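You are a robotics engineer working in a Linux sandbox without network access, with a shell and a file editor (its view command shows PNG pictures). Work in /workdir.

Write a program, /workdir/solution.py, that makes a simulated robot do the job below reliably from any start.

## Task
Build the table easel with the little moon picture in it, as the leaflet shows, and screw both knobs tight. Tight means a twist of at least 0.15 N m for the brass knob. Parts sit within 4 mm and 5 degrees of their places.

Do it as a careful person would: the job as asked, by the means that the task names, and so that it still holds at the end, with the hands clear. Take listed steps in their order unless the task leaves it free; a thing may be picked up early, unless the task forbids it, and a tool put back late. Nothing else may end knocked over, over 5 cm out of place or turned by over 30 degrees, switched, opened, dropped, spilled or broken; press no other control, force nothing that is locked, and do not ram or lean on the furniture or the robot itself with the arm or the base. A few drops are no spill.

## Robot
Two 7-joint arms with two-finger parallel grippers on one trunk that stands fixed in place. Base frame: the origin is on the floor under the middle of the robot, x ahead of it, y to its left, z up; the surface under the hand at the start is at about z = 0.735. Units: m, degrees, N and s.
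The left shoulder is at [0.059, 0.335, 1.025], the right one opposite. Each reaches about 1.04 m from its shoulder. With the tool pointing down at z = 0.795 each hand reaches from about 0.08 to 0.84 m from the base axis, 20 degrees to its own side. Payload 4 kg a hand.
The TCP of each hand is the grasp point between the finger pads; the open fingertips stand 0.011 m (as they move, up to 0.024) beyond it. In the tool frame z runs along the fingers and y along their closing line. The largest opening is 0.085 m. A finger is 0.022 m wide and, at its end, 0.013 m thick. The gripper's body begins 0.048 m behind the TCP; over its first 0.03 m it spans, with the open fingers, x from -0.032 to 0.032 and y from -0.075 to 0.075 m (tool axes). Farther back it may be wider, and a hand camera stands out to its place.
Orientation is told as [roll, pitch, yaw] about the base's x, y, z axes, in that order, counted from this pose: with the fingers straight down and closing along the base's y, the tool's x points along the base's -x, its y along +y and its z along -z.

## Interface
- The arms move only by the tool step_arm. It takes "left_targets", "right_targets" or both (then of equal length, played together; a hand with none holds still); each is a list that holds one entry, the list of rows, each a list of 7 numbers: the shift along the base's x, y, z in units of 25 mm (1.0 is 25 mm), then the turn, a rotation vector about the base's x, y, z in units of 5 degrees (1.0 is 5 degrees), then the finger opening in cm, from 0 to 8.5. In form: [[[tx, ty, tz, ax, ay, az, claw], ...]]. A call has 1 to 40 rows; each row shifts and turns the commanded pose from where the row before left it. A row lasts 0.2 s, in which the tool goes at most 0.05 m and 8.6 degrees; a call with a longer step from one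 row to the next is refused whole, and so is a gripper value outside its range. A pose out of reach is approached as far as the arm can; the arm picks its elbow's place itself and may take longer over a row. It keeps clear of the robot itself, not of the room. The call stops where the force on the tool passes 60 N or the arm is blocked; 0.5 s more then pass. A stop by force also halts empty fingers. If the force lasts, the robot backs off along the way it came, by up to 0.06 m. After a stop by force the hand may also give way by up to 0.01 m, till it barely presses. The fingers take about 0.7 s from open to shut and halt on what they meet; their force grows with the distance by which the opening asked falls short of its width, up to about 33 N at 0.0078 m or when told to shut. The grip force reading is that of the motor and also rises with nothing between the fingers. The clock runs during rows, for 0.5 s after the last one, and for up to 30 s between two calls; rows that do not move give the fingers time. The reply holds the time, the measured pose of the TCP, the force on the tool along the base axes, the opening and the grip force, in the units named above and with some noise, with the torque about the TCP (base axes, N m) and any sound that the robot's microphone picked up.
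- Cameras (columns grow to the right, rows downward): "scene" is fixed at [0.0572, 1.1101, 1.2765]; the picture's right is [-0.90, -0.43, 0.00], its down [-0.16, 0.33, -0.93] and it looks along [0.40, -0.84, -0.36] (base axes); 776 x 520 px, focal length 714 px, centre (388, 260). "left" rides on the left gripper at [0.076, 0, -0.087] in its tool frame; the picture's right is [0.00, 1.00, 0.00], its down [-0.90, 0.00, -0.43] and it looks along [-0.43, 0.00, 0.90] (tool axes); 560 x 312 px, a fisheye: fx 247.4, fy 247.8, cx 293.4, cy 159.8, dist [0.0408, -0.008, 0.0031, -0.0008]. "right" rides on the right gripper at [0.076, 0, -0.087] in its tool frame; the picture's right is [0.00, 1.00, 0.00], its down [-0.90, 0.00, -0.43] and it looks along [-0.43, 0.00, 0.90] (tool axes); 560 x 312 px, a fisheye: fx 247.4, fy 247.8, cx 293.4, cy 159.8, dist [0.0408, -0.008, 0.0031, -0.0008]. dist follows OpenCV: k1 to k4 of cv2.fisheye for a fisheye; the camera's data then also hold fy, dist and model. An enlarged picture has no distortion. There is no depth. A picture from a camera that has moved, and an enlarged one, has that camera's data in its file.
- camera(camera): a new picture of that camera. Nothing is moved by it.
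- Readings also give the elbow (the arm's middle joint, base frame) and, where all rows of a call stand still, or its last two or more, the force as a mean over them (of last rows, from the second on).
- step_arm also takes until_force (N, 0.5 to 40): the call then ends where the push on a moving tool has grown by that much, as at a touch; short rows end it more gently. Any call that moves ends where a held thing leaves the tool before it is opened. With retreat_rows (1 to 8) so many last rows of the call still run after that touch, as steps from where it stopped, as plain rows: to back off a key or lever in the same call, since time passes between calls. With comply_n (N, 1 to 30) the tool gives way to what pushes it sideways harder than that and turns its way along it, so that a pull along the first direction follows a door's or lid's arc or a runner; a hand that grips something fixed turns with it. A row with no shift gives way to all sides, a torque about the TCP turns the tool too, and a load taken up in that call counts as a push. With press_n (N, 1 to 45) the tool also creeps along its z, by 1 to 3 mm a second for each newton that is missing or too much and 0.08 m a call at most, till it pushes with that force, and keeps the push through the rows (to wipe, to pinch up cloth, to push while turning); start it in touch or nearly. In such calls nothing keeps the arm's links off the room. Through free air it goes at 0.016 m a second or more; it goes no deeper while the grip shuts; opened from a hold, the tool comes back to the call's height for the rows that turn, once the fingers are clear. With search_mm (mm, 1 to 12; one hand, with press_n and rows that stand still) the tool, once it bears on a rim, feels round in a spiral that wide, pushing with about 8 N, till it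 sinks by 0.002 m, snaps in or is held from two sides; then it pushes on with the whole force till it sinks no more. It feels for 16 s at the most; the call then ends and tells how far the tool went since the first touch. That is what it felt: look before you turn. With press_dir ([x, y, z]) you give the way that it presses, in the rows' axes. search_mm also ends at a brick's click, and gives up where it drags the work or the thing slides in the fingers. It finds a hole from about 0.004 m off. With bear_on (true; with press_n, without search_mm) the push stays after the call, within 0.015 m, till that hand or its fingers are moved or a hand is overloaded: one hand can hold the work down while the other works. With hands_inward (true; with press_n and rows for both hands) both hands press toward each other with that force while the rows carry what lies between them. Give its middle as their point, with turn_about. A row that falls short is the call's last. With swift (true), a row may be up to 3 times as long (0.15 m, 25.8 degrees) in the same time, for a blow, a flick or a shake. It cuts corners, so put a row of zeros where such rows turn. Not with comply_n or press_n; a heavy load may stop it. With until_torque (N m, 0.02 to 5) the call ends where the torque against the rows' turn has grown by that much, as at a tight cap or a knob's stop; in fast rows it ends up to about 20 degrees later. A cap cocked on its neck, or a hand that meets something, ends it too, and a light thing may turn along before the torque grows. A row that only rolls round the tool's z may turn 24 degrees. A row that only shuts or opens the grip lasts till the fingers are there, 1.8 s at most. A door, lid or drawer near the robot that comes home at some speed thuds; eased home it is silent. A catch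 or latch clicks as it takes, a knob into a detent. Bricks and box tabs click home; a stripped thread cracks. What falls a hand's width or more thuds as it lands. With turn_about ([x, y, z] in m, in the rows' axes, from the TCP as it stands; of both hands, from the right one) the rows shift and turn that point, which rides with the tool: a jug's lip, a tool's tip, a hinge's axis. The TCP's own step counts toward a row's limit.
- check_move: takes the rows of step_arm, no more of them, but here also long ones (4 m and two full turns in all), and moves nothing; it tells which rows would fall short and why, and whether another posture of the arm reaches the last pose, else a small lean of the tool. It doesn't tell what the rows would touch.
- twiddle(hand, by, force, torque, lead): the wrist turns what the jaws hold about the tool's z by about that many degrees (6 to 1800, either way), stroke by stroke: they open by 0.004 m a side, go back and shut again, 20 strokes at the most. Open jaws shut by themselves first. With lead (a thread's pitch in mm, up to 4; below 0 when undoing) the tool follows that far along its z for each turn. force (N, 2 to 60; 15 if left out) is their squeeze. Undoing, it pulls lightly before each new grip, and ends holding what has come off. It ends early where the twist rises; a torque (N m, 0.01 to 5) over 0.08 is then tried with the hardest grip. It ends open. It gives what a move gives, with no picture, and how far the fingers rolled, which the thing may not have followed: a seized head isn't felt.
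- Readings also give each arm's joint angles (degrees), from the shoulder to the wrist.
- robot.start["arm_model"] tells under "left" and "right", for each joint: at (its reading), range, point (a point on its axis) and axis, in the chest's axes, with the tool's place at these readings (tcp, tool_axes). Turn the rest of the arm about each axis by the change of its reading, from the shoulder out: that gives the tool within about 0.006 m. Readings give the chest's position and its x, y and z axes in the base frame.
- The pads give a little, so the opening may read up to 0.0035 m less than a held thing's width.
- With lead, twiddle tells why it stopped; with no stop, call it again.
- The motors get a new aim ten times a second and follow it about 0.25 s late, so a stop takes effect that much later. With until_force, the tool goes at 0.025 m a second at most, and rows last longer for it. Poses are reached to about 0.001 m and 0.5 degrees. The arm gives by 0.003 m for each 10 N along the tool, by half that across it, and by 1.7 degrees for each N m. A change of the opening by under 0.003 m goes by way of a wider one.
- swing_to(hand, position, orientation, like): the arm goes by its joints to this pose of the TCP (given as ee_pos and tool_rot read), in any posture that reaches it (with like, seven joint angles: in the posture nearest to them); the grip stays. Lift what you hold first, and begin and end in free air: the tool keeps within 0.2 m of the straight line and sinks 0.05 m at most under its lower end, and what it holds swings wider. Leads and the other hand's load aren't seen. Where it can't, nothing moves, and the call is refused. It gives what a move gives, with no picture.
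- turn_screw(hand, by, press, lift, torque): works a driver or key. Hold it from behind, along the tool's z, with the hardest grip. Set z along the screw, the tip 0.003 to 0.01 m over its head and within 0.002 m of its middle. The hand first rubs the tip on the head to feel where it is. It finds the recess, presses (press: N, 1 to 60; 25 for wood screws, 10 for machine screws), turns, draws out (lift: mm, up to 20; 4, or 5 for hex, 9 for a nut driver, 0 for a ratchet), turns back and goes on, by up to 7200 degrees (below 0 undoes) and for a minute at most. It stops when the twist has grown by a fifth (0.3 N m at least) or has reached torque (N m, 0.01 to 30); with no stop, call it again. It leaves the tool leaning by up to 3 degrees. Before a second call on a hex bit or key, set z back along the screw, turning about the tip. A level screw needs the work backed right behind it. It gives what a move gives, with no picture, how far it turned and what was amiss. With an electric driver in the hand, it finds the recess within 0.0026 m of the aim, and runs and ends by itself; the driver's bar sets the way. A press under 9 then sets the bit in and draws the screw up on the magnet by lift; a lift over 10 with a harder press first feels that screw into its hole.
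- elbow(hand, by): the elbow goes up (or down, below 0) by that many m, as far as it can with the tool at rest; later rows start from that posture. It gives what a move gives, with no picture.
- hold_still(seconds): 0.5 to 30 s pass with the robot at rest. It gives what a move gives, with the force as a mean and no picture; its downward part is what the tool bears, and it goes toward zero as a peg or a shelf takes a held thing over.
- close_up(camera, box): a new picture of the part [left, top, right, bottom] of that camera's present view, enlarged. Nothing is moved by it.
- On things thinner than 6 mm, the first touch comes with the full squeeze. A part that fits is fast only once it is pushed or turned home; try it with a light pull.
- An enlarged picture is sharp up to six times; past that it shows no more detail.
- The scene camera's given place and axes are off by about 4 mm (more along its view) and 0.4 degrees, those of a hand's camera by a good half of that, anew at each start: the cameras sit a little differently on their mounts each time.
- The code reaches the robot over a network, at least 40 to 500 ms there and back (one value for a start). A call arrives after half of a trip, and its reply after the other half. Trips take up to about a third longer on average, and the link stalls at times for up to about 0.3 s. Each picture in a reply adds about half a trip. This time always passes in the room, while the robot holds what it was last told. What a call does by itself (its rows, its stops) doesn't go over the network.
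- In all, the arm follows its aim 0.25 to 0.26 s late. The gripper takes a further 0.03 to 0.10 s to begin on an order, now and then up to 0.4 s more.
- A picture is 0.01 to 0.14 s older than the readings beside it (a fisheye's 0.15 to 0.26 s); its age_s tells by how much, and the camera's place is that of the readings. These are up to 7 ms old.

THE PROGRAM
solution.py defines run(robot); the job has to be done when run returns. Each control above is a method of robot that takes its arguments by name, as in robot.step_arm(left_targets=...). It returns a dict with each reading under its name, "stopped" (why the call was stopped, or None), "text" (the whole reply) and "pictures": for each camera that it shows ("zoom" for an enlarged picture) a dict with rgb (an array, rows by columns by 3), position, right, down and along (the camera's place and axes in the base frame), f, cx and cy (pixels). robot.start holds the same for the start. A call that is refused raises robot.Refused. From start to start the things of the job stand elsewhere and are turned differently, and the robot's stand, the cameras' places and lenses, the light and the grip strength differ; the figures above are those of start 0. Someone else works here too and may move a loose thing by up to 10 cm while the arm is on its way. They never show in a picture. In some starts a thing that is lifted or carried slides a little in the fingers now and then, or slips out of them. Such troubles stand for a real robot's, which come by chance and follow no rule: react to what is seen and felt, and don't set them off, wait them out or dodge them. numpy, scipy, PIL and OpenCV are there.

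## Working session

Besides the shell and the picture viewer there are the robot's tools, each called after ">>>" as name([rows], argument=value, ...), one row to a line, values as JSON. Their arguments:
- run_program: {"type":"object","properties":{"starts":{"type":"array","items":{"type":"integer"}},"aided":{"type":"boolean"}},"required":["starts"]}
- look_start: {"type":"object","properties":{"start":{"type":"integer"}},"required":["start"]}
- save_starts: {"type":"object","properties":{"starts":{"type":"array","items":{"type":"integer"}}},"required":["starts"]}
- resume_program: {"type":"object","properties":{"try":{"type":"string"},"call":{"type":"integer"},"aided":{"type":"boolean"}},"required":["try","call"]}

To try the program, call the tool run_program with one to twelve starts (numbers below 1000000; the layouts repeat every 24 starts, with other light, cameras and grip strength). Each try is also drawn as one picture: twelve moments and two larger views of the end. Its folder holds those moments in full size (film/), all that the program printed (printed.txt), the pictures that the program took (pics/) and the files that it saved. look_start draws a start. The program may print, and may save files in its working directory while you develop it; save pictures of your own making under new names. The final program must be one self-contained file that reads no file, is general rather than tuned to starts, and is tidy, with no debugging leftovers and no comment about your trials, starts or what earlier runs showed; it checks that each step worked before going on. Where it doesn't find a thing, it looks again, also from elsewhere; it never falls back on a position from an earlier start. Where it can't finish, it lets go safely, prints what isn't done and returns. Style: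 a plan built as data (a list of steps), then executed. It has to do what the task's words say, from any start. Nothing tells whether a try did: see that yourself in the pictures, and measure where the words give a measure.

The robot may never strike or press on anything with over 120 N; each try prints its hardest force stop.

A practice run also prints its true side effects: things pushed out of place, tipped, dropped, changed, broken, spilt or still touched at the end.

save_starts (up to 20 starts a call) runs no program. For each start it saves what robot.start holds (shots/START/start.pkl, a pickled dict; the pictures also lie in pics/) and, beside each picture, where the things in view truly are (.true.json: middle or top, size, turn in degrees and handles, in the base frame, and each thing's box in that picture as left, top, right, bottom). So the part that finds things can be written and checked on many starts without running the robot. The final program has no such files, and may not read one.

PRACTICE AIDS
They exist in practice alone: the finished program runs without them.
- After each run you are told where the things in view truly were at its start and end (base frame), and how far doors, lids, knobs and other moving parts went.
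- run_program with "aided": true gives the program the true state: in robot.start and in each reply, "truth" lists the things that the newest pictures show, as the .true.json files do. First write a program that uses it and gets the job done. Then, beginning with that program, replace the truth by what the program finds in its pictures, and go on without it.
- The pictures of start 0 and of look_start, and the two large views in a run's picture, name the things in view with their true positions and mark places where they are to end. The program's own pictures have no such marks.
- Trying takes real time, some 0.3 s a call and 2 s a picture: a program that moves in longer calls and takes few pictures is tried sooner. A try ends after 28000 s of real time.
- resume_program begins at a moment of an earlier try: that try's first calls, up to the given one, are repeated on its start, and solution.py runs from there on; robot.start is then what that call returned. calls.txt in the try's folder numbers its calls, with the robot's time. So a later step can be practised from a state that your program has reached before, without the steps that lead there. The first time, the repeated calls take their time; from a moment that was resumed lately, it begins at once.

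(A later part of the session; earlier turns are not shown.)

>>> run_program(starts=[73,74,76,77,78,80,84,85,87,89,91,96], aided=true)

```text
start 73: the program ran to its end; ended at 1117 s after 617 calls; force stops 0; side effects: none; picture: runs/034_start73/film.png
truly, at the start (base frame, m): easel base middle [0.403, -0.025, 0.761], turned 71.0 degrees; easel mast middle [0.443, 0.101, 0.742], turned -92.0 degrees; easel mast middle [0.471, 0.151, 0.742], turned -92.0 degrees; easel ledge middle [0.424, -0.192, 0.744], turned -19.0 degrees; easel top bar middle [0.409, -0.34, 0.744], turned -32.0 degrees; little moon picture middle [0.657, 0.184, 0.798], turned -102.0 degrees; brass knob middle [0.511, 0.314, 0.744], turned 115.0 degrees; brass knob middle [0.37, 0.206, 0.744], turned 175.0 degrees; leaflet middle [0.627, -0.2, 0.868], turned -90.0 degrees; sealed gold glitter bottle middle [0.38, 0.41, 0.793], turned -90.0 degrees; sealed silver metallic bottle middle [0.47, 0.42, 0.786], turned -90.0 degrees; picture holder middle [0.657, 0.184, 0.75], turned -102.0 degrees; caddy handle middle [0.47, 0.49, 0.791], turned 90.0 degrees; wide chip brush middle [0.547, 0.451, 0.751], turned 0.0 degrees; sealed base coat jar middle [0.39, 0.49, 0.772], turned -90.0 degrees
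truly, at the end (base frame, m): easel base middle [0.405, -0.063, 0.761], turned 64.0 degrees; easel mast middle [0.389, -0.11, 0.839], turned -116.0 degrees; easel mast middle [0.431, -0.021, 0.839], turned 153.0 degrees; easel ledge middle [0.424, -0.072, 0.794], turned 64.0 degrees; easel top bar middle [0.405, -0.063, 0.909], turned 64.0 degrees; little moon picture middle [0.422, -0.07, 0.853], turned 64.0 degrees; brass knob middle [0.374, -0.103, 0.926], turned 131.0 degrees; brass knob middle [0.417, -0.014, 0.926], turned 2.0 degrees; sealed gold glitter bottle middle [0.38, 0.41, 0.793], turned -90.0 degrees; sealed silver metallic bottle middle [0.47, 0.42, 0.786], turned -90.0 degrees; caddy handle middle [0.47, 0.49, 0.791], turned 90.0 degrees; sealed base coat jar middle [0.39, 0.49, 0.772], turned -90.0 degrees; wide chip brush middle [0.547, 0.451, 0.751], turned 0.0 degrees; leaflet middle [0.627, -0.2, 0.868], turned -90.0 degrees; narrow chip brush middle [0.615, 0.451, 0.751], turned 0.0 degrees; brush rest middle [0.595, 0.461, 0.743], turned -90.0 degrees
find the table
find the parts
put in the first mast
  the base is not plain to see
put in the first mast
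put in the second mast
slide the ledge down the masts
slide the ledge down the masts
stand the picture on the ledge
stand the picture on the ledge
put the top bar on the studs
put the first knob on its stud
screw the first knob tight
put the second knob on its stud
put the second knob on its stud
screw the second knob tight
put the picture holder back

start 74: the program ran to its end; ended at 1305 s after 668 calls; force stops 0; side effects: none; picture: runs/034_start74/film.png
truly, at the start (base frame, m): easel base middle [0.658, 0.024, 0.761], turned 150.0 degrees; easel mast middle [0.756, 0.15, 0.742], turned -87.0 degrees; easel mast middle [0.746, 0.195, 0.742], turned -84.0 degrees; easel ledge middle [0.661, -0.121, 0.744], turned -3.0 degrees; easel top bar middle [0.68, -0.27, 0.744], turned 157.0 degrees; little moon picture middle [0.913, 0.173, 0.798], turned -96.0 degrees; brass knob middle [0.645, 0.351, 0.744], turned -135.0 degrees; brass knob middle [0.616, 0.277, 0.744], turned -123.0 degrees; sealed gold glitter bottle middle [0.63, 0.46, 0.793], turned -90.0 degrees; leaflet middle [0.877, -0.15, 0.868], turned -90.0 degrees; sealed silver metallic bottle middle [0.72, 0.47, 0.786], turned -90.0 degrees
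truly, at the end (base frame, m): easel base middle [0.642, 0.038, 0.761], turned 85.0 degrees; easel mast middle [0.653, 0.087, 0.839], turned -97.0 degrees; easel mast middle [0.643, -0.012, 0.839], turned 172.0 degrees; easel ledge middle [0.663, 0.036, 0.795], turned 85.0 degrees; easel top bar middle [0.642, 0.038, 0.909], turned 85.0 degrees; little moon picture middle [0.661, 0.037, 0.853], turned 85.0 degrees; brass knob middle [0.637, 0.088, 0.926], turned -20.0 degrees; brass knob middle [0.628, -0.01, 0.926], turned -44.0 degrees; sealed gold glitter bottle middle [0.63, 0.46, 0.793], turned -90.0 degrees; sealed silver metallic bottle middle [0.72, 0.47, 0.786], turned -90.0 degrees; caddy handle middle [0.72, 0.54, 0.791], turned 90.0 degrees; sealed base coat jar middle [0.64, 0.54, 0.772], turned -90.0 degrees; wide chip brush middle [0.797, 0.501, 0.751], turned 0.0 degrees; leaflet middle [0.877, -0.15, 0.868], turned -90.0 degrees; round mirror bezel middle [0.47, -0.585, 0.742], turned 90.0 degrees; narrow chip brush middle [0.865, 0.501, 0.751], turned 0.0 degrees
truly, parts that move: left window handle turns from 0 (shut) to 90 (open) degrees: 0 at the start, 0 to 0 on the way, 0 at the end
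find the table
find the parts
set the base within reach
put in the first mast
put in the second mast
put in the second mast
slide the ledge down the masts
  the ledge slipped out of the fingers
slide the ledge down the masts
  the ledge slipped out of the fingers
slide the ledge down the masts
slide the ledge down the masts
stand the picture on the ledge
stand the picture on the ledge
put the top bar on the studs
  the top bar slipped out of the fingers
put the top bar on the studs
put the first knob on its stud
screw the first knob tight
put the second knob on its stud
screw the second knob tight
put the picture holder back

start 76: the program ran to its end; ended at 1037 s after 541 calls; force stops 0; side effects: none; picture: runs/034_start76/film.png
truly, at the start (base frame, m): easel base middle [0.582, -0.068, 0.761], turned -1.0 degrees; easel mast middle [0.591, 0.037, 0.742], turned -82.0 degrees; easel mast middle [0.58, 0.089, 0.742], turned -93.0 degrees; easel ledge middle [0.559, -0.188, 0.744], turned -6.0 degrees; easel top bar middle [0.573, -0.422, 0.744], turned 37.0 degrees; little moon picture middle [0.758, 0.088, 0.798], turned -102.0 degrees; brass knob middle [0.643, 0.191, 0.744], turned -143.0 degrees; brass knob middle [0.744, 0.228, 0.744], turned -174.0 degrees; leaflet middle [0.777, -0.25, 0.868], turned -90.0 degrees; sealed gold glitter bottle middle [0.53, 0.36, 0.793], turned -90.0 degrees; sealed silver metallic bottle middle [0.62, 0.37, 0.786], turned -90.0 degrees
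truly, at the end (base frame, m): easel base middle [0.586, -0.064, 0.761], turned -4.0 degrees; easel mast middle [0.536, -0.067, 0.839], turned 174.0 degrees; easel mast middle [0.635, -0.074, 0.839], turned 175.0 degrees; easel ledge middle [0.584, -0.086, 0.795], turned -4.0 degrees; easel top bar middle [0.586, -0.065, 0.909], turned -4.0 degrees; little moon picture middle [0.585, -0.083, 0.853], turned -4.0 degrees; brass knob middle [0.636, -0.059, 0.926], turned -50.0 degrees; brass knob middle [0.537, -0.051, 0.926], turned -11.0 degrees; sealed gold glitter bottle middle [0.53, 0.36, 0.793], turned -90.0 degrees; caddy handle middle [0.62, 0.44, 0.791], turned 90.0 degrees; sealed silver metallic bottle middle [0.62, 0.37, 0.786], turned -90.0 degrees; sealed base coat jar middle [0.54, 0.44, 0.772], turned -90.0 degrees; wide chip brush middle [0.697, 0.401, 0.751], turned 0.0 degrees; leaflet middle [0.777, -0.25, 0.868], turned -90.0 degrees; brush rest middle [0.745, 0.412, 0.743], turned -90.0 degrees; narrow chip brush middle [0.765, 0.401, 0.751], turned 0.0 degrees
find the table
find the parts
put in the first mast
put in the second mast
  the mast slipped out of the fingers
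put in the second mast
slide the ledge down the masts
stand the picture on the ledge
stand the picture on the ledge
put the top bar on the studs
put the first knob on its stud
screw the first knob tight
put the second knob on its stud
screw the second knob tight
put the picture holder back

start 77: the program ran to its end; ended at 1023 s after 555 calls; force stops 0; side effects: none; picture: runs/034_start77/film.png
truly, at the start (base frame, m): easel base middle [0.625, 0.119, 0.761], turned -94.0 degrees; easel mast middle [0.662, 0.245, 0.742], turned -85.0 degrees; easel mast middle [0.641, 0.301, 0.742], turned -96.0 degrees; easel ledge middle [0.582, -0.066, 0.744], turned -90.0 degrees; easel top bar middle [0.654, -0.141, 0.744], turned -99.0 degrees; little moon picture middle [0.828, 0.334, 0.798], turned -65.0 degrees; brass knob middle [0.514, 0.167, 0.744], turned 64.0 degrees; brass knob middle [0.568, 0.359, 0.744], turned 80.0 degrees; sealed gold glitter bottle middle [0.58, 0.56, 0.793], turned -90.0 degrees; leaflet middle [0.812, -0.007, 0.868], turned -91.0 degrees; sealed silver metallic bottle middle [0.67, 0.57, 0.786], turned -90.0 degrees; sealed base coat jar middle [0.59, 0.64, 0.772], turned -90.0 degrees; caddy handle middle [0.67, 0.64, 0.791], turned 90.0 degrees
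truly, at the end (base frame, m): easel base middle [0.595, 0.141, 0.761], turned 84.0 degrees; easel mast middle [0.606, 0.19, 0.839], turned 172.0 degrees; easel mast middle [0.596, 0.091, 0.839], turned 172.0 degrees; easel ledge middle [0.616, 0.139, 0.795], turned 84.0 degrees; easel top bar middle [0.596, 0.141, 0.909], turned 84.0 degrees; little moon picture middle [0.614, 0.138, 0.853], turned 84.0 degrees; brass knob middle [0.58, 0.093, 0.926], turned -50.0 degrees; brass knob middle [0.591, 0.192, 0.926], turned -161.0 degrees; sealed gold glitter bottle middle [0.58, 0.56, 0.793], turned -90.0 degrees; round mirror bezel middle [0.42, -0.485, 0.742], turned 90.0 degrees; sealed silver metallic bottle middle [0.67, 0.57, 0.786], turned -90.0 degrees; long gold ray middle [0.505, -0.579, 0.742], turned 3.0 degrees; caddy handle middle [0.67, 0.64, 0.791], turned 90.0 degrees; picture holder middle [0.83, 0.334, 0.75], turned -65.0 degrees; sealed base coat jar middle [0.59, 0.64, 0.772], turned -90.0 degrees; long gold ray middle [0.505, -0.632, 0.742], turned -2.0 degrees
truly, parts that move: left window handle turns from 0 (shut) to 90 (open) degrees: 0 at the start, 0 to 0 on the way, 0 at the end
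find the table
find the parts
set the base within reach
  the base is no longer where it was
set the base within reach
put in the first mast
put in the second mast
put in the second mast
slide the ledge down the masts
stand the picture on the ledge
stand the picture on the ledge
put the top bar on the studs
put the first knob on its stud
screw the first knob tight
put the second knob on its stud
screw the second knob tight
put the picture holder back

start 78: the program ran to its end; ended at 1003 s after 571 calls; force stops 0; side effects: none; picture: runs/034_start78/film.png
truly, at the start (base frame, m): easel base middle [0.667, 0.03, 0.761], turned -91.0 degrees; easel mast middle [0.666, 0.168, 0.742], turned -78.0 degrees; easel mast middle [0.694, 0.252, 0.742], turned -72.0 degrees; easel ledge middle [0.668, -0.107, 0.744], turned -179.0 degrees; easel top bar middle [0.648, -0.216, 0.744], turned 131.0 degrees; little moon picture middle [0.869, 0.268, 0.798], turned -64.0 degrees; brass knob middle [0.727, 0.384, 0.744], turned -94.0 degrees; brass knob middle [0.815, 0.156, 0.744], turned 129.0 degrees; sealed gold glitter bottle middle [0.63, 0.51, 0.793], turned -90.0 degrees; leaflet middle [0.877, -0.1, 0.868], turned -90.0 degrees; sealed silver metallic bottle middle [0.72, 0.52, 0.786], turned -90.0 degrees; sealed base coat jar middle [0.64, 0.59, 0.772], turned -90.0 degrees
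truly, at the end (base frame, m): easel base middle [0.651, 0.045, 0.761], turned 86.0 degrees; easel mast middle [0.654, -0.005, 0.839], turned 174.0 degrees; easel mast middle [0.66, 0.094, 0.839], turned -95.0 degrees; easel ledge middle [0.672, 0.044, 0.795], turned 86.0 degrees; easel top bar middle [0.651, 0.045, 0.909], turned 86.0 degrees; little moon picture middle [0.67, 0.044, 0.853], turned 87.0 degrees; brass knob middle [0.638, -0.004, 0.926], turned -9.0 degrees; brass knob middle [0.644, 0.095, 0.926], turned 171.0 degrees; sealed gold glitter bottle middle [0.63, 0.51, 0.793], turned -90.0 degrees; sealed silver metallic bottle middle [0.72, 0.52, 0.786], turned -90.0 degrees; caddy handle middle [0.72, 0.59, 0.791], turned 90.0 degrees; sealed base coat jar middle [0.64, 0.59, 0.772], turned -90.0 degrees; round mirror bezel middle [0.47, -0.535, 0.742], turned 90.0 degrees; picture holder middle [0.865, 0.267, 0.75], turned -65.0 degrees; wide chip brush middle [0.797, 0.551, 0.751], turned 0.0 degrees; leaflet middle [0.877, -0.1, 0.868], turned -90.0 degrees
find the table
find the parts
set the base within reach
put in the first mast
put in the second mast
slide the ledge down the masts
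slide the ledge down the masts
stand the picture on the ledge
stand the picture on the ledge
put the top bar on the studs
put the first knob on its stud
screw the first knob tight
put the second knob on its stud
put the second knob on its stud
screw the second knob tight
put the picture holder back

start 80: the program ran to its end; ended at 936 s after 526 calls; force stops 0; side effects: none; picture: runs/034_start80/film.png
truly, at the start (base frame, m): easel base middle [0.513, -0.047, 0.761], turned -108.0 degrees; easel mast middle [0.544, 0.107, 0.742], turned -91.0 degrees; easel mast middle [0.565, 0.185, 0.742], turned -103.0 degrees; easel ledge middle [0.499, -0.354, 0.744], turned -14.0 degrees; easel top bar middle [0.516, -0.249, 0.744], turned -171.0 degrees; little moon picture middle [0.727, 0.223, 0.798], turned -118.0 degrees; brass knob middle [0.463, 0.31, 0.744], turned 77.0 degrees; brass knob middle [0.671, 0.106, 0.744], turned -19.0 degrees; sealed gold glitter bottle middle [0.48, 0.41, 0.793], turned -90.0 degrees; sealed silver metallic bottle middle [0.57, 0.42, 0.786], turned -90.0 degrees; leaflet middle [0.729, -0.179, 0.868], turned -89.0 degrees; caddy handle middle [0.57, 0.49, 0.791], turned 90.0 degrees; sealed base coat jar middle [0.49, 0.49, 0.772], turned -90.0 degrees; wide chip brush middle [0.647, 0.451, 0.751], turned 0.0 degrees; picture holder middle [0.727, 0.223, 0.75], turned -118.0 degrees; narrow chip brush middle [0.715, 0.451, 0.751], turned 0.0 degrees
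truly, at the end (base frame, m): easel base middle [0.495, -0.035, 0.761], turned 86.0 degrees; easel mast middle [0.497, -0.085, 0.839], turned -96.0 degrees; easel mast middle [0.504, 0.014, 0.839], turned -95.0 degrees; easel ledge middle [0.516, -0.036, 0.795], turned 86.0 degrees; easel top bar middle [0.495, -0.035, 0.909], turned 86.0 degrees; little moon picture middle [0.513, -0.037, 0.853], turned 86.0 degrees; brass knob middle [0.482, -0.084, 0.926], turned 114.0 degrees; brass knob middle [0.488, 0.015, 0.926], turned 16.0 degrees; sealed gold glitter bottle middle [0.48, 0.41, 0.793], turned -90.0 degrees; sealed silver metallic bottle middle [0.57, 0.42, 0.786], turned -90.0 degrees; caddy handle middle [0.57, 0.49, 0.791], turned 90.0 degrees; sealed base coat jar middle [0.49, 0.49, 0.772], turned -90.0 degrees; wide chip brush middle [0.647, 0.451, 0.751], turned 0.0 degrees; leaflet middle [0.729, -0.179, 0.868], turned -89.0 degrees; narrow chip brush middle [0.715, 0.451, 0.751], turned 0.0 degrees; brush rest middle [0.695, 0.462, 0.743], turned -90.0 degrees
truly, parts that move: right window handle turns from 0 (shut) to 90 (open) degrees: 0 at the start, 0 to 0 on the way, 0 at the end
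find the table
find the parts
set the base within reach
put in the first mast
put in the second mast
  the mast is no longer where it was
put in the second mast
put in the second mast
slide the ledge down the masts
stand the picture on the ledge
put the top bar on the studs
put the first knob on its stud
screw the first knob tight
put the second knob on its stud
screw the second knob tight

start 84: the program ran to its end; ended at 1031 s after 626 calls; force stops 0; side effects: none; picture: runs/034_start84/film.png
truly, at the start (base frame, m): easel base middle [0.582, 0.013, 0.761], turned -87.0 degrees; easel mast middle [0.567, 0.131, 0.742], turned -83.0 degrees; easel mast middle [0.624, 0.177, 0.742], turned -91.0 degrees; easel ledge middle [0.569, -0.151, 0.744], turned 0.0 degrees; easel top bar middle [0.576, -0.263, 0.744], turned -172.0 degrees; little moon picture middle [0.726, 0.301, 0.798], turned -72.0 degrees; brass knob middle [0.474, -0.009, 0.744], turned -117.0 degrees; brass knob middle [0.736, 0.101, 0.744], turned -21.0 degrees; leaflet middle [0.777, -0.15, 0.868], turned -90.0 degrees; sealed gold glitter bottle middle [0.53, 0.46, 0.793], turned -90.0 degrees; picture holder middle [0.726, 0.301, 0.75], turned -72.0 degrees; sealed silver metallic bottle middle [0.62, 0.47, 0.786], turned -90.0 degrees; caddy handle middle [0.62, 0.54, 0.791], turned 90.0 degrees; sealed base coat jar middle [0.54, 0.54, 0.772], turned -90.0 degrees
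truly, at the end (base frame, m): easel base middle [0.544, -0.023, 0.761], turned 84.0 degrees; easel mast middle [0.545, -0.073, 0.839], turned 171.0 degrees; easel mast middle [0.556, 0.026, 0.839], turned -98.0 degrees; easel ledge middle [0.565, -0.025, 0.795], turned 84.0 degrees; easel top bar middle [0.545, -0.023, 0.909], turned 84.0 degrees; little moon picture middle [0.563, -0.026, 0.853], turned 84.0 degrees; brass knob middle [0.529, -0.071, 0.926], turned -41.0 degrees; brass knob middle [0.54, 0.027, 0.926], turned 25.0 degrees; sealed gold glitter bottle middle [0.53, 0.46, 0.793], turned -90.0 degrees; sealed silver metallic bottle middle [0.62, 0.47, 0.786], turned -90.0 degrees; caddy handle middle [0.62, 0.54, 0.791], turned 90.0 degrees; sealed base coat jar middle [0.54, 0.54, 0.772], turned -90.0 degrees; picture holder middle [0.726, 0.301, 0.75], turned -72.0 degrees; wide chip brush middle [0.697, 0.501, 0.751], turned 0.0 degrees; leaflet middle [0.777, -0.15, 0.868], turned -90.0 degrees; round mirror bezel middle [0.37, -0.585, 0.742], turned 90.0 degrees
find the table
find the parts
set the base within reach
  the base is no longer where it was
set the base within reach
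put in the first mast
put in the second mast
put in the second mast
slide the ledge down the masts
slide the ledge down the masts
stand the picture on the ledge
put the top bar on the studs
put the first knob on its stud
put the first knob on its stud
screw the first knob tight
put the second knob on its stud
put the second knob on its stud
screw the second knob tight

start 85: the program ran to its end; ended at 1195 s after 579 calls; force stops 0; side effects: none; picture: runs/034_start85/film.png
truly, at the start (base frame, m): easel base middle [0.565, -0.099, 0.761], turned -93.0 degrees; easel mast middle [0.58, 0.056, 0.742], turned -91.0 degrees; easel mast middle [0.59, 0.095, 0.742], turned -90.0 degrees; easel ledge middle [0.508, -0.295, 0.744], turned -98.0 degrees; easel top bar middle [0.609, -0.374, 0.744], turned -79.0 degrees; little moon picture middle [0.758, 0.172, 0.798], turned -101.0 degrees; brass knob middle [0.611, 0.134, 0.744], turned -8.0 degrees; brass knob middle [0.642, 0.188, 0.744], turned 150.0 degrees; sealed gold glitter bottle middle [0.53, 0.36, 0.793], turned -90.0 degrees; sealed silver metallic bottle middle [0.62, 0.37, 0.786], turned -90.0 degrees; caddy handle middle [0.62, 0.44, 0.791], turned 90.0 degrees; sealed base coat jar middle [0.54, 0.44, 0.772], turned -90.0 degrees; picture holder middle [0.758, 0.172, 0.75], turned -101.0 degrees; wide chip brush middle [0.697, 0.401, 0.751], turned 0.0 degrees; narrow chip brush middle [0.765, 0.401, 0.751], turned 0.0 degrees; brush rest middle [0.745, 0.412, 0.743], turned -90.0 degrees
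truly, at the end (base frame, m): easel base middle [0.566, -0.09, 0.761], turned 70.0 degrees; easel mast middle [0.554, -0.139, 0.839], turned -111.0 degrees; easel mast middle [0.589, -0.046, 0.839], turned -111.0 degrees; easel ledge middle [0.586, -0.098, 0.794], turned 69.0 degrees; easel top bar middle [0.566, -0.09, 0.909], turned 69.0 degrees; little moon picture middle [0.582, -0.099, 0.853], turned 69.0 degrees; brass knob middle [0.539, -0.133, 0.926], turned 50.0 degrees; brass knob middle [0.574, -0.04, 0.926], turned -129.0 degrees; sealed gold glitter bottle middle [0.53, 0.36, 0.793], turned -90.0 degrees; caddy handle middle [0.62, 0.44, 0.791], turned 90.0 degrees; sealed silver metallic bottle middle [0.62, 0.37, 0.786], turned -90.0 degrees; sealed base coat jar middle [0.54, 0.44, 0.772], turned -90.0 degrees; wide chip brush middle [0.697, 0.401, 0.751], turned 0.0 degrees; leaflet middle [0.769, -0.193, 0.868], turned -90.0 degrees; brush rest middle [0.745, 0.412, 0.743], turned -90.0 degrees; narrow chip brush middle [0.765, 0.401, 0.751], turned 0.0 degrees
find the table
find the parts
set the base within reach
put in the first mast
put in the second mast
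slide the ledge down the masts
stand the picture on the ledge
stand the picture on the ledge
put the top bar on the studs
put the first knob on its stud
screw the first knob tight
put the second knob on its stud
screw the second knob tight
put the picture holder back

start 87: the program ran to its end; ended at 1081 s after 627 calls; force stops 0; side effects: none; picture: runs/034_start87/film.png
truly, at the start (base frame, m): easel base middle [0.579, 0.029, 0.761], turned -90.0 degrees; easel mast middle [0.59, 0.147, 0.742], turned -92.0 degrees; easel mast middle [0.561, 0.193, 0.742], turned -92.0 degrees; easel ledge middle [0.558, -0.132, 0.744], turned 173.0 degrees; easel top bar middle [0.571, -0.327, 0.744], turned -110.0 degrees; little moon picture middle [0.739, 0.196, 0.798], turned -89.0 degrees; brass knob middle [0.81, 0.146, 0.744], turned 154.0 degrees; brass knob middle [0.576, 0.241, 0.744], turned 104.0 degrees; leaflet middle [0.772, -0.163, 0.868], turned -88.0 degrees; sealed gold glitter bottle middle [0.53, 0.46, 0.793], turned -90.0 degrees
truly, at the end (base frame, m): easel base middle [0.546, 0.03, 0.761], turned 84.0 degrees; easel mast middle [0.558, 0.078, 0.839], turned 172.0 degrees; easel mast middle [0.547, -0.02, 0.839], turned 171.0 degrees; easel ledge middle [0.568, 0.027, 0.795], turned 84.0 degrees; easel top bar middle [0.547, 0.03, 0.909], turned 84.0 degrees; little moon picture middle [0.565, 0.026, 0.853], turned 84.0 degrees; brass knob middle [0.542, 0.08, 0.926], turned 36.0 degrees; brass knob middle [0.532, -0.019, 0.926], turned 164.0 degrees; sealed gold glitter bottle middle [0.53, 0.46, 0.793], turned -90.0 degrees; sealed silver metallic bottle middle [0.62, 0.47, 0.786], turned -90.0 degrees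; caddy handle middle [0.62, 0.54, 0.791], turned 90.0 degrees; sealed base coat jar middle [0.54, 0.54, 0.772], turned -90.0 degrees; wide chip brush middle [0.697, 0.501, 0.751], turned 0.0 degrees; leaflet middle [0.772, -0.163, 0.868], turned -88.0 degrees; picture holder middle [0.739, 0.196, 0.75], turned -89.0 degrees; round mirror bezel middle [0.37, -0.585, 0.742], turned 90.0 degrees
find the table
find the parts
set the base within reach
put in the first mast
put in the second mast
  the mast slipped out of the fingers
put in the second mast
  the mast is no longer where it was
put in the second mast
slide the ledge down the masts
stand the picture on the ledge
put the top bar on the studs
put the first knob on its stud
  the knob slipped out of the fingers
put the first knob on its stud
screw the first knob tight
put the second knob on its stud
put the second knob on its stud
  the knob slipped out of the fingers
put the second knob on its stud
screw the second knob tight

start 89: the program ran to its end; ended at 1080 s after 597 calls; force stops 0; side effects: none; picture: runs/034_start89/film.png
truly, at the start (base frame, m): easel base middle [0.458, -0.047, 0.761], turned -166.0 degrees; easel mast middle [0.489, 0.071, 0.742], turned -86.0 degrees; easel mast middle [0.538, 0.143, 0.742], turned -92.0 degrees; easel ledge middle [0.465, -0.188, 0.744], turned -3.0 degrees; easel top bar middle [0.457, -0.348, 0.744], turned 0.0 degrees; little moon picture middle [0.705, 0.119, 0.798], turned -100.0 degrees; brass knob middle [0.457, 0.217, 0.744], turned 110.0 degrees; brass knob middle [0.52, 0.241, 0.744], turned 132.0 degrees; leaflet middle [0.677, -0.2, 0.868], turned -90.0 degrees; sealed gold glitter bottle middle [0.43, 0.41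, 0.793], turned -90.0 degrees; sealed silver metallic bottle middle [0.52, 0.42, 0.786], turned -90.0 degrees; picture holder middle [0.705, 0.119, 0.75], turned -100.0 degrees; caddy handle middle [0.52, 0.49, 0.791], turned 90.0 degrees
truly, at the end (base frame, m): easel base middle [0.46, -0.05, 0.761], turned -167.0 degrees; easel mast middle [0.41, -0.056, 0.839], turned -168.0 degrees; easel mast middle [0.507, -0.033, 0.839], turned -78.0 degrees; easel ledge middle [0.455, -0.029, 0.794], turned -167.0 degrees; easel top bar middle [0.459, -0.051, 0.909], turned -167.0 degrees; little moon picture middle [0.456, -0.032, 0.853], turned -167.0 degrees; brass knob middle [0.511, -0.049, 0.926], turned -167.0 degrees; brass knob middle [0.414, -0.072, 0.926], turned -150.0 degrees; sealed gold glitter bottle middle [0.43, 0.41, 0.793], turned -90.0 degrees; sealed silver metallic bottle middle [0.52, 0.42, 0.786], turned -90.0 degrees; caddy handle middle [0.52, 0.49, 0.791], turned 90.0 degrees; sealed base coat jar middle [0.44, 0.49, 0.772], turned -90.0 degrees; wide chip brush middle [0.597, 0.451, 0.751], turned 0.0 degrees; leaflet middle [0.677, -0.2, 0.868], turned -90.0 degrees; narrow chip brush middle [0.665, 0.451, 0.751], turned 0.0 degrees; brush rest middle [0.645, 0.462, 0.743], turned -90.0 degrees
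find the table
find the parts
put in the first mast
  the mast slipped out of the fingers
put in the first mast
put in the second mast
slide the ledge down the masts
stand the picture on the ledge
stand the picture on the ledge
put the top bar on the studs
put the top bar on the studs
put the first knob on its stud
screw the first knob tight
put the second knob on its stud
screw the second knob tight
put the picture holder back

start 91: the program ran to its end; ended at 1098 s after 607 calls; force stops 0; side effects: none; picture: runs/034_start91/film.png
truly, at the start (base frame, m): easel base middle [0.612, -0.065, 0.761], turned -79.0 degrees; easel mast middle [0.627, 0.078, 0.742], turned -71.0 degrees; easel mast middle [0.614, 0.139, 0.742], turned -91.0 degrees; easel ledge middle [0.63, -0.193, 0.744], turned 0.0 degrees; easel top bar middle [0.622, -0.319, 0.744], turned -43.0 degrees; little moon picture middle [0.734, 0.268, 0.798], turned -117.0 degrees; brass knob middle [0.631, 0.248, 0.744], turned 94.0 degrees; brass knob middle [0.633, 0.192, 0.744], turned -117.0 degrees; leaflet middle [0.827, -0.2, 0.868], turned -90.0 degrees; sealed gold glitter bottle middle [0.58, 0.41, 0.793], turned -90.0 degrees; sealed silver metallic bottle middle [0.67, 0.42, 0.786], turned -90.0 degrees
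truly, at the end (base frame, m): easel base middle [0.601, -0.059, 0.761], turned 83.0 degrees; easel mast middle [0.613, -0.01, 0.839], turned -98.0 degrees; easel mast middle [0.601, -0.109, 0.839], turned 171.0 degrees; easel ledge middle [0.622, -0.061, 0.795], turned 83.0 degrees; easel top bar middle [0.601, -0.059, 0.909], turned 83.0 degrees; little moon picture middle [0.619, -0.065, 0.853], turned 84.0 degrees; brass knob middle [0.586, -0.107, 0.926], turned 178.0 degrees; brass knob middle [0.597, -0.009, 0.926], turned 11.0 degrees; sealed gold glitter bottle middle [0.58, 0.41, 0.793], turned -90.0 degrees; sealed silver metallic bottle middle [0.67, 0.42, 0.786], turned -90.0 degrees; caddy handle middle [0.67, 0.49, 0.791], turned 90.0 degrees; sealed base coat jar middle [0.59, 0.49, 0.772], turned -90.0 degrees; picture holder middle [0.734, 0.268, 0.75], turned -117.0 degrees; wide chip brush middle [0.747, 0.451, 0.751], turned 0.0 degrees; leaflet middle [0.827, -0.2, 0.868], turned -90.0 degrees; narrow chip brush middle [0.815, 0.451, 0.751], turned 0.0 degrees
find the table
find the parts
set the base within reach
put in the first mast
put in the second mast
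slide the ledge down the masts
slide the ledge down the masts
stand the picture on the ledge
put the top bar on the studs
  the top bar slipped out of the fingers
put the top bar on the studs
  the top bar slipped out of the fingers
put the top bar on the studs
put the first knob on its stud
screw the first knob tight
put the second knob on its stud
  the knob slipped out of the fingers
put the second knob on its stud
  the left arm did not get through
put the second knob on its stud
screw the second knob tight

start 96: the program ran to its end; ended at 1057 s after 553 calls; force stops 0; side effects: none; picture: runs/034_start96/film.png
truly, at the start (base frame, m): easel base middle [0.554, 0.065, 0.761], turned -17.0 degrees; easel mast middle [0.609, 0.2, 0.742], turned -87.0 degrees; easel mast middle [0.676, 0.263, 0.742], turned -100.0 degrees; easel ledge middle [0.561, -0.076, 0.744], turned -7.0 degrees; easel top bar middle [0.532, -0.216, 0.744], turned -92.0 degrees; little moon picture middle [0.824, 0.211, 0.798], turned -93.0 degrees; brass knob middle [0.505, 0.297, 0.744], turned -135.0 degrees; brass knob middle [0.568, 0.418, 0.744], turned 105.0 degrees; sealed gold glitter bottle middle [0.53, 0.51, 0.793], turned -90.0 degrees; sealed silver metallic bottle middle [0.62, 0.52, 0.786], turned -90.0 degrees; sealed base coat jar middle [0.54, 0.59, 0.772], turned -90.0 degrees; caddy handle middle [0.62, 0.59, 0.791], turned 90.0 degrees; leaflet middle [0.777, -0.1, 0.868], turned -90.0 degrees
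truly, at the end (base frame, m): easel base middle [0.554, 0.066, 0.761], turned -20.0 degrees; easel mast middle [0.599, 0.043, 0.839], turned 160.0 degrees; easel mast middle [0.505, 0.077, 0.839], turned 159.0 degrees; easel ledge middle [0.547, 0.046, 0.794], turned -20.0 degrees; easel top bar middle [0.554, 0.066, 0.909], turned -19.0 degrees; little moon picture middle [0.55, 0.048, 0.853], turned -19.0 degrees; brass knob middle [0.604, 0.058, 0.926], turned -21.0 degrees; brass knob middle [0.511, 0.092, 0.926], turned -112.0 degrees; sealed gold glitter bottle middle [0.53, 0.51, 0.793], turned -90.0 degrees; sealed silver metallic bottle middle [0.62, 0.52, 0.786], turned -90.0 degrees; caddy handle middle [0.62, 0.59, 0.791], turned 90.0 degrees; sealed base coat jar middle [0.54, 0.59, 0.772], turned -90.0 degrees; round mirror bezel middle [0.37, -0.535, 0.742], turned 90.0 degrees; wide chip brush middle [0.697, 0.551, 0.751], turned 0.0 degrees; leaflet middle [0.777, -0.1, 0.868], turned -90.0 degrees; long gold ray middle [0.455, -0.629, 0.742], turned 3.0 degrees
find the table
find the parts
  the left arm has no clear way
find the parts
put in the first mast
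put in the second mast
  the mast is no longer where it was
put in the second mast
slide the ledge down the masts
stand the picture on the ledge
stand the picture on the ledge
put the top bar on the studs
put the first knob on its stud
screw the first knob tight
put the second knob on its stud
screw the second knob tight
put the picture holder back
```

```bash
cd /workdir; cat dev/fin.py; OMP_NUM_THREADS=1 python3 dev/fin.py $(ls runs | grep ^034) | cut -c1-250; for r in $(ls runs | grep ^034); do echo -n "$r "; python3 dev/tw.py $r | grep press | sed 's#/[0-9.]*/[0-9]*##g' | awk '{print $(NF-2),$(NF-1),$NF}' | tr '\n' '|'; echo; done; grep -h "sits picture" runs/034*/trace.txt | cut -c1-120
```

```text
# fin.py RUN... : parts relative to the base over time, from the aided truth (or last only)
import pickle,sys,numpy as np
def recs(r):
    out=[]
    with open(f'/workdir/runs/{r}/truth.pkl','rb') as f:
        try:
            while 1: out.append(pickle.load(f))
        except EOFError: return out
NOM={'easel ledge':(0,-21.3,34),'little moon picture':(0,-18.6,92),'easel top bar':(0,0,148)}
def rel(T):
    b=[t for t in T if t['name']=='easel base']
    if not b: return None
    b=b[0]; a=np.radians(b['yaw']); R=np.array([[np.cos(a),-np.sin(a),0],[np.sin(a),np.cos(a),0],[0,0,1]]); o=[]
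    for t in T:
        if t['name'] in NOM:
            d=(np.subtract(t['centre'],b['centre'])*1e3)@R-NOM[t['name']]
            if np.linalg.norm(d)<25: o.append('%s(%.0f %.0f %.0f|%.0f t%d)'%(t['name'].split()[-1][:3],*d,(t['yaw']-b['yaw']+180)%360-180,t['tilt']))
    return 'yaw%.0f '%b['yaw']+' '.join(o)
if __name__=='__main__':
  for r in sys.argv[1:]:
    if r.startswith('-'): continue
    L=[(n,rel(T)) for n,T in recs(r)]; L=[l for l in L if l[1] and 'pic' in l[1]]
    if '-a' in sys.argv:
        p=None
        for n,s in L:
            if s!=p: print(n,s)
            p=s
    elif L: print(r,*L[-1])
034_start73 610 yaw64 led(0 0 -1|0 t10) bar(0 0 0|0 t10) pic(1 0 -0|0 t11)
034_start74 660 yaw85 led(-0 0 0|0 t10) bar(0 0 0|0 t10) pic(1 -0 -0|0 t10)
034_start76 535 yaw-4 led(-0 -1 0|0 t10) bar(0 -1 0|0 t10) pic(0 -0 -0|0 t10)
034_start77 549 yaw84 led(0 0 0|0 t10) bar(0 -1 0|0 t10) pic(-1 -1 -0|0 t10)
034_start78 564 yaw86 led(0 0 0|0 t10) bar(0 0 0|0 t10) pic(0 -0 -0|1 t10)
034_start80 523 yaw86 led(0 0 0|0 t10) bar(0 0 0|0 t10) pic(-1 1 -0|0 t10)
034_start84 624 yaw84 led(0 0 0|0 t10) bar(0 -1 0|0 t10) pic(-1 -1 -0|0 t10)
034_start85 571 yaw70 led(-1 -0 -1|-1 t10) bar(0 0 0|-1 t10) pic(-3 0 -0|-1 t10)
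034_start87 625 yaw84 led(-1 -1 0|0 t10) bar(0 -1 0|0 t10) pic(-2 -1 -0|0 t10)
034_start89 590 yaw-167 led(0 -0 -1|0 t10) bar(1 1 0|0 t11) pic(-0 0 -0|0 t11)
034_start91 605 yaw83 led(1 0 0|0 t10) bar(0 0 0|0 t10) pic(-4 0 -0|1 t10)
034_start96 547 yaw-20 led(0 0 -1|0 t10) bar(0 0 0|1 t10) pic(2 0 -0|1 t10)
034_start73 0.17 0.25 0.30|0.18 0.22 0.29|
034_start74 0.22 0.22 0.28|0.23 0.24 0.27|
034_start76 0.26 0.25 0.20|0.19 0.27 0.29|
034_start77 0.22 0.22 0.30|0.19 0.26 0.27|
034_start78 0.24 0.25 0.28|0.21 0.23 0.27|
034_start80 0.25 0.28 0.31|0.20 0.25 0.29|
034_start84 0.22 0.27 0.27|0.24 0.27 0.28|
034_start85 0.23 0.24 0.29|0.29 0.34 0.36|
034_start87 0.21 0.26 0.27|0.21 0.26 0.26|
034_start89 0.20 0.23 0.26|0.20 0.22 0.28|
034_start91 0.26 0.26 0.25|0.23 0.23 0.27|
034_start96 0.18 0.26 0.25|0.27 0.31 0.32|
   sits picture True (0.9 0.2 -0.5 | 0.3 -0.2 -0.3) [0.85, 0.96]
   sits picture True (0.5 -0.5 -0.5 | -0.6 -0.2 0.2) [0.95, 0.99]
   sits picture True (0.7 -0.5 -0.6 | -0.5 -0.1 0.2) [0.91, 0.96]
   sits picture True (-1.4 -0.7 -0.7 | -0.5 0.1 0.3) [0.93, 0.97]
   sits picture True (0.7 -0.1 -0.6 | -0.1 -0.1 0.0) [0.89, 0.98]
   sits picture True (-0.9 -0.7 -0.9 | -0.3 0.1 0.0) [0.95, 0.96]
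   sits picture True (-0.5 -0.7 -0.9 | -0.4 0.1 -0.2) [0.95, 0.97]
   sits picture True (-0.6 -0.7 -0.4 | -0.8 0.2 -0.3) [0.94, 0.94]
   sits picture True (-1.2 -0.6 0.1 | -0.8 -0.0 0.3) [0.96, 0.98]
   sits picture True (-0.6 -0.2 -0.4 | -0.0 0.2 0.4) [0.91, 0.93]
   sits picture True (-1.3 -1.3 -2.1 | -1.0 -0.1 0.2) [0.97, 0.89]
   sits picture True (1.8 -0.0 0.7 | 0.5 -0.7 -0.0) [0.85, 0.96]
```

```bash
cd /workdir; python3 dev/fin.py -a 034_start91 | tail -60; cat dev/fin.py; wc -l src/*
```

```text
235 yaw90 led(0 -1 0|0 t10) pic(-1 -0 21|0 t12)
238 yaw90 led(0 -1 0|0 t10) pic(-1 -0 20|0 t12)
246 yaw90 led(0 -1 0|0 t10) pic(-2 1 -0|0 t11)
335 yaw90 led(0 -1 0|0 t10) bar(1 0 1|0 t10) pic(-2 1 -0|0 t11)
378 yaw90 led(0 0 -1|0 t10) bar(-0 1 0|0 t10) pic(-2 1 -0|0 t11)
456 yaw84 led(-1 -1 0|0 t10) bar(-0 1 0|1 t10) pic(-4 0 -0|0 t11)
526 yaw84 led(0 0 0|0 t10) bar(-0 1 0|1 t10) pic(-3 0 -0|0 t11)
604 yaw83 led(1 0 0|0 t10) bar(0 0 0|0 t10) pic(-4 0 -0|1 t10)
# fin.py RUN... : parts relative to the base over time, from the aided truth (or last only)
import pickle,sys,numpy as np
def recs(r):
    out=[]
    with open(f'/workdir/runs/{r}/truth.pkl','rb') as f:
        try:
            while 1: out.append(pickle.load(f))
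        except EOFError: return out
NOM={'easel ledge':(0,-21.3,34),'little moon picture':(0,-18.6,92),'easel top bar':(0,0,148)}
def rel(T):
    b=[t for t in T if t['name']=='easel base']
    if not b: return None
    b=b[0]; a=np.radians(b['yaw']); R=np.array([[np.cos(a),-np.sin(a),0],[np.sin(a),np.cos(a),0],[0,0,1]]); o=[]
    for t in T:
        if t['name'] in NOM:
            d=(np.subtract(t['centre'],b['centre'])*1e3)@R-NOM[t['name']]
            if np.linalg.norm(d)<25: o.append('%s(%.0f %.0f %.0f|%.0f t%d)'%(t['name'].split()[-1][:3],*d,(t['yaw']-b['yaw']+180)%360-180,t['tilt']))
    return 'yaw%.0f '%b['yaw']+' '.join(o)
if __name__=='__main__':
  for r in sys.argv[1:]:
    if r.startswith('-'): continue
    L=[(n,rel(T)) for n,T in recs(r)]; L=[l for l in L if l[1] and 'pic' in l[1]]
    if '-a' in sys.argv:
        p=None
        for n,s in L:
            if s!=p: print(n,s)
            p=s
    elif L: print(r,*L[-1])
   169 src/10_geometry.py
   213 src/20_shapes.py
   279 src/25_vision.py
   228 src/30_arms.py
   344 src/40_workplace.py
   408 src/50_handling.py
   217 src/60_finding.py
   316 src/70_mounting.py
   171 src/80_plan.py
  2345 total
```

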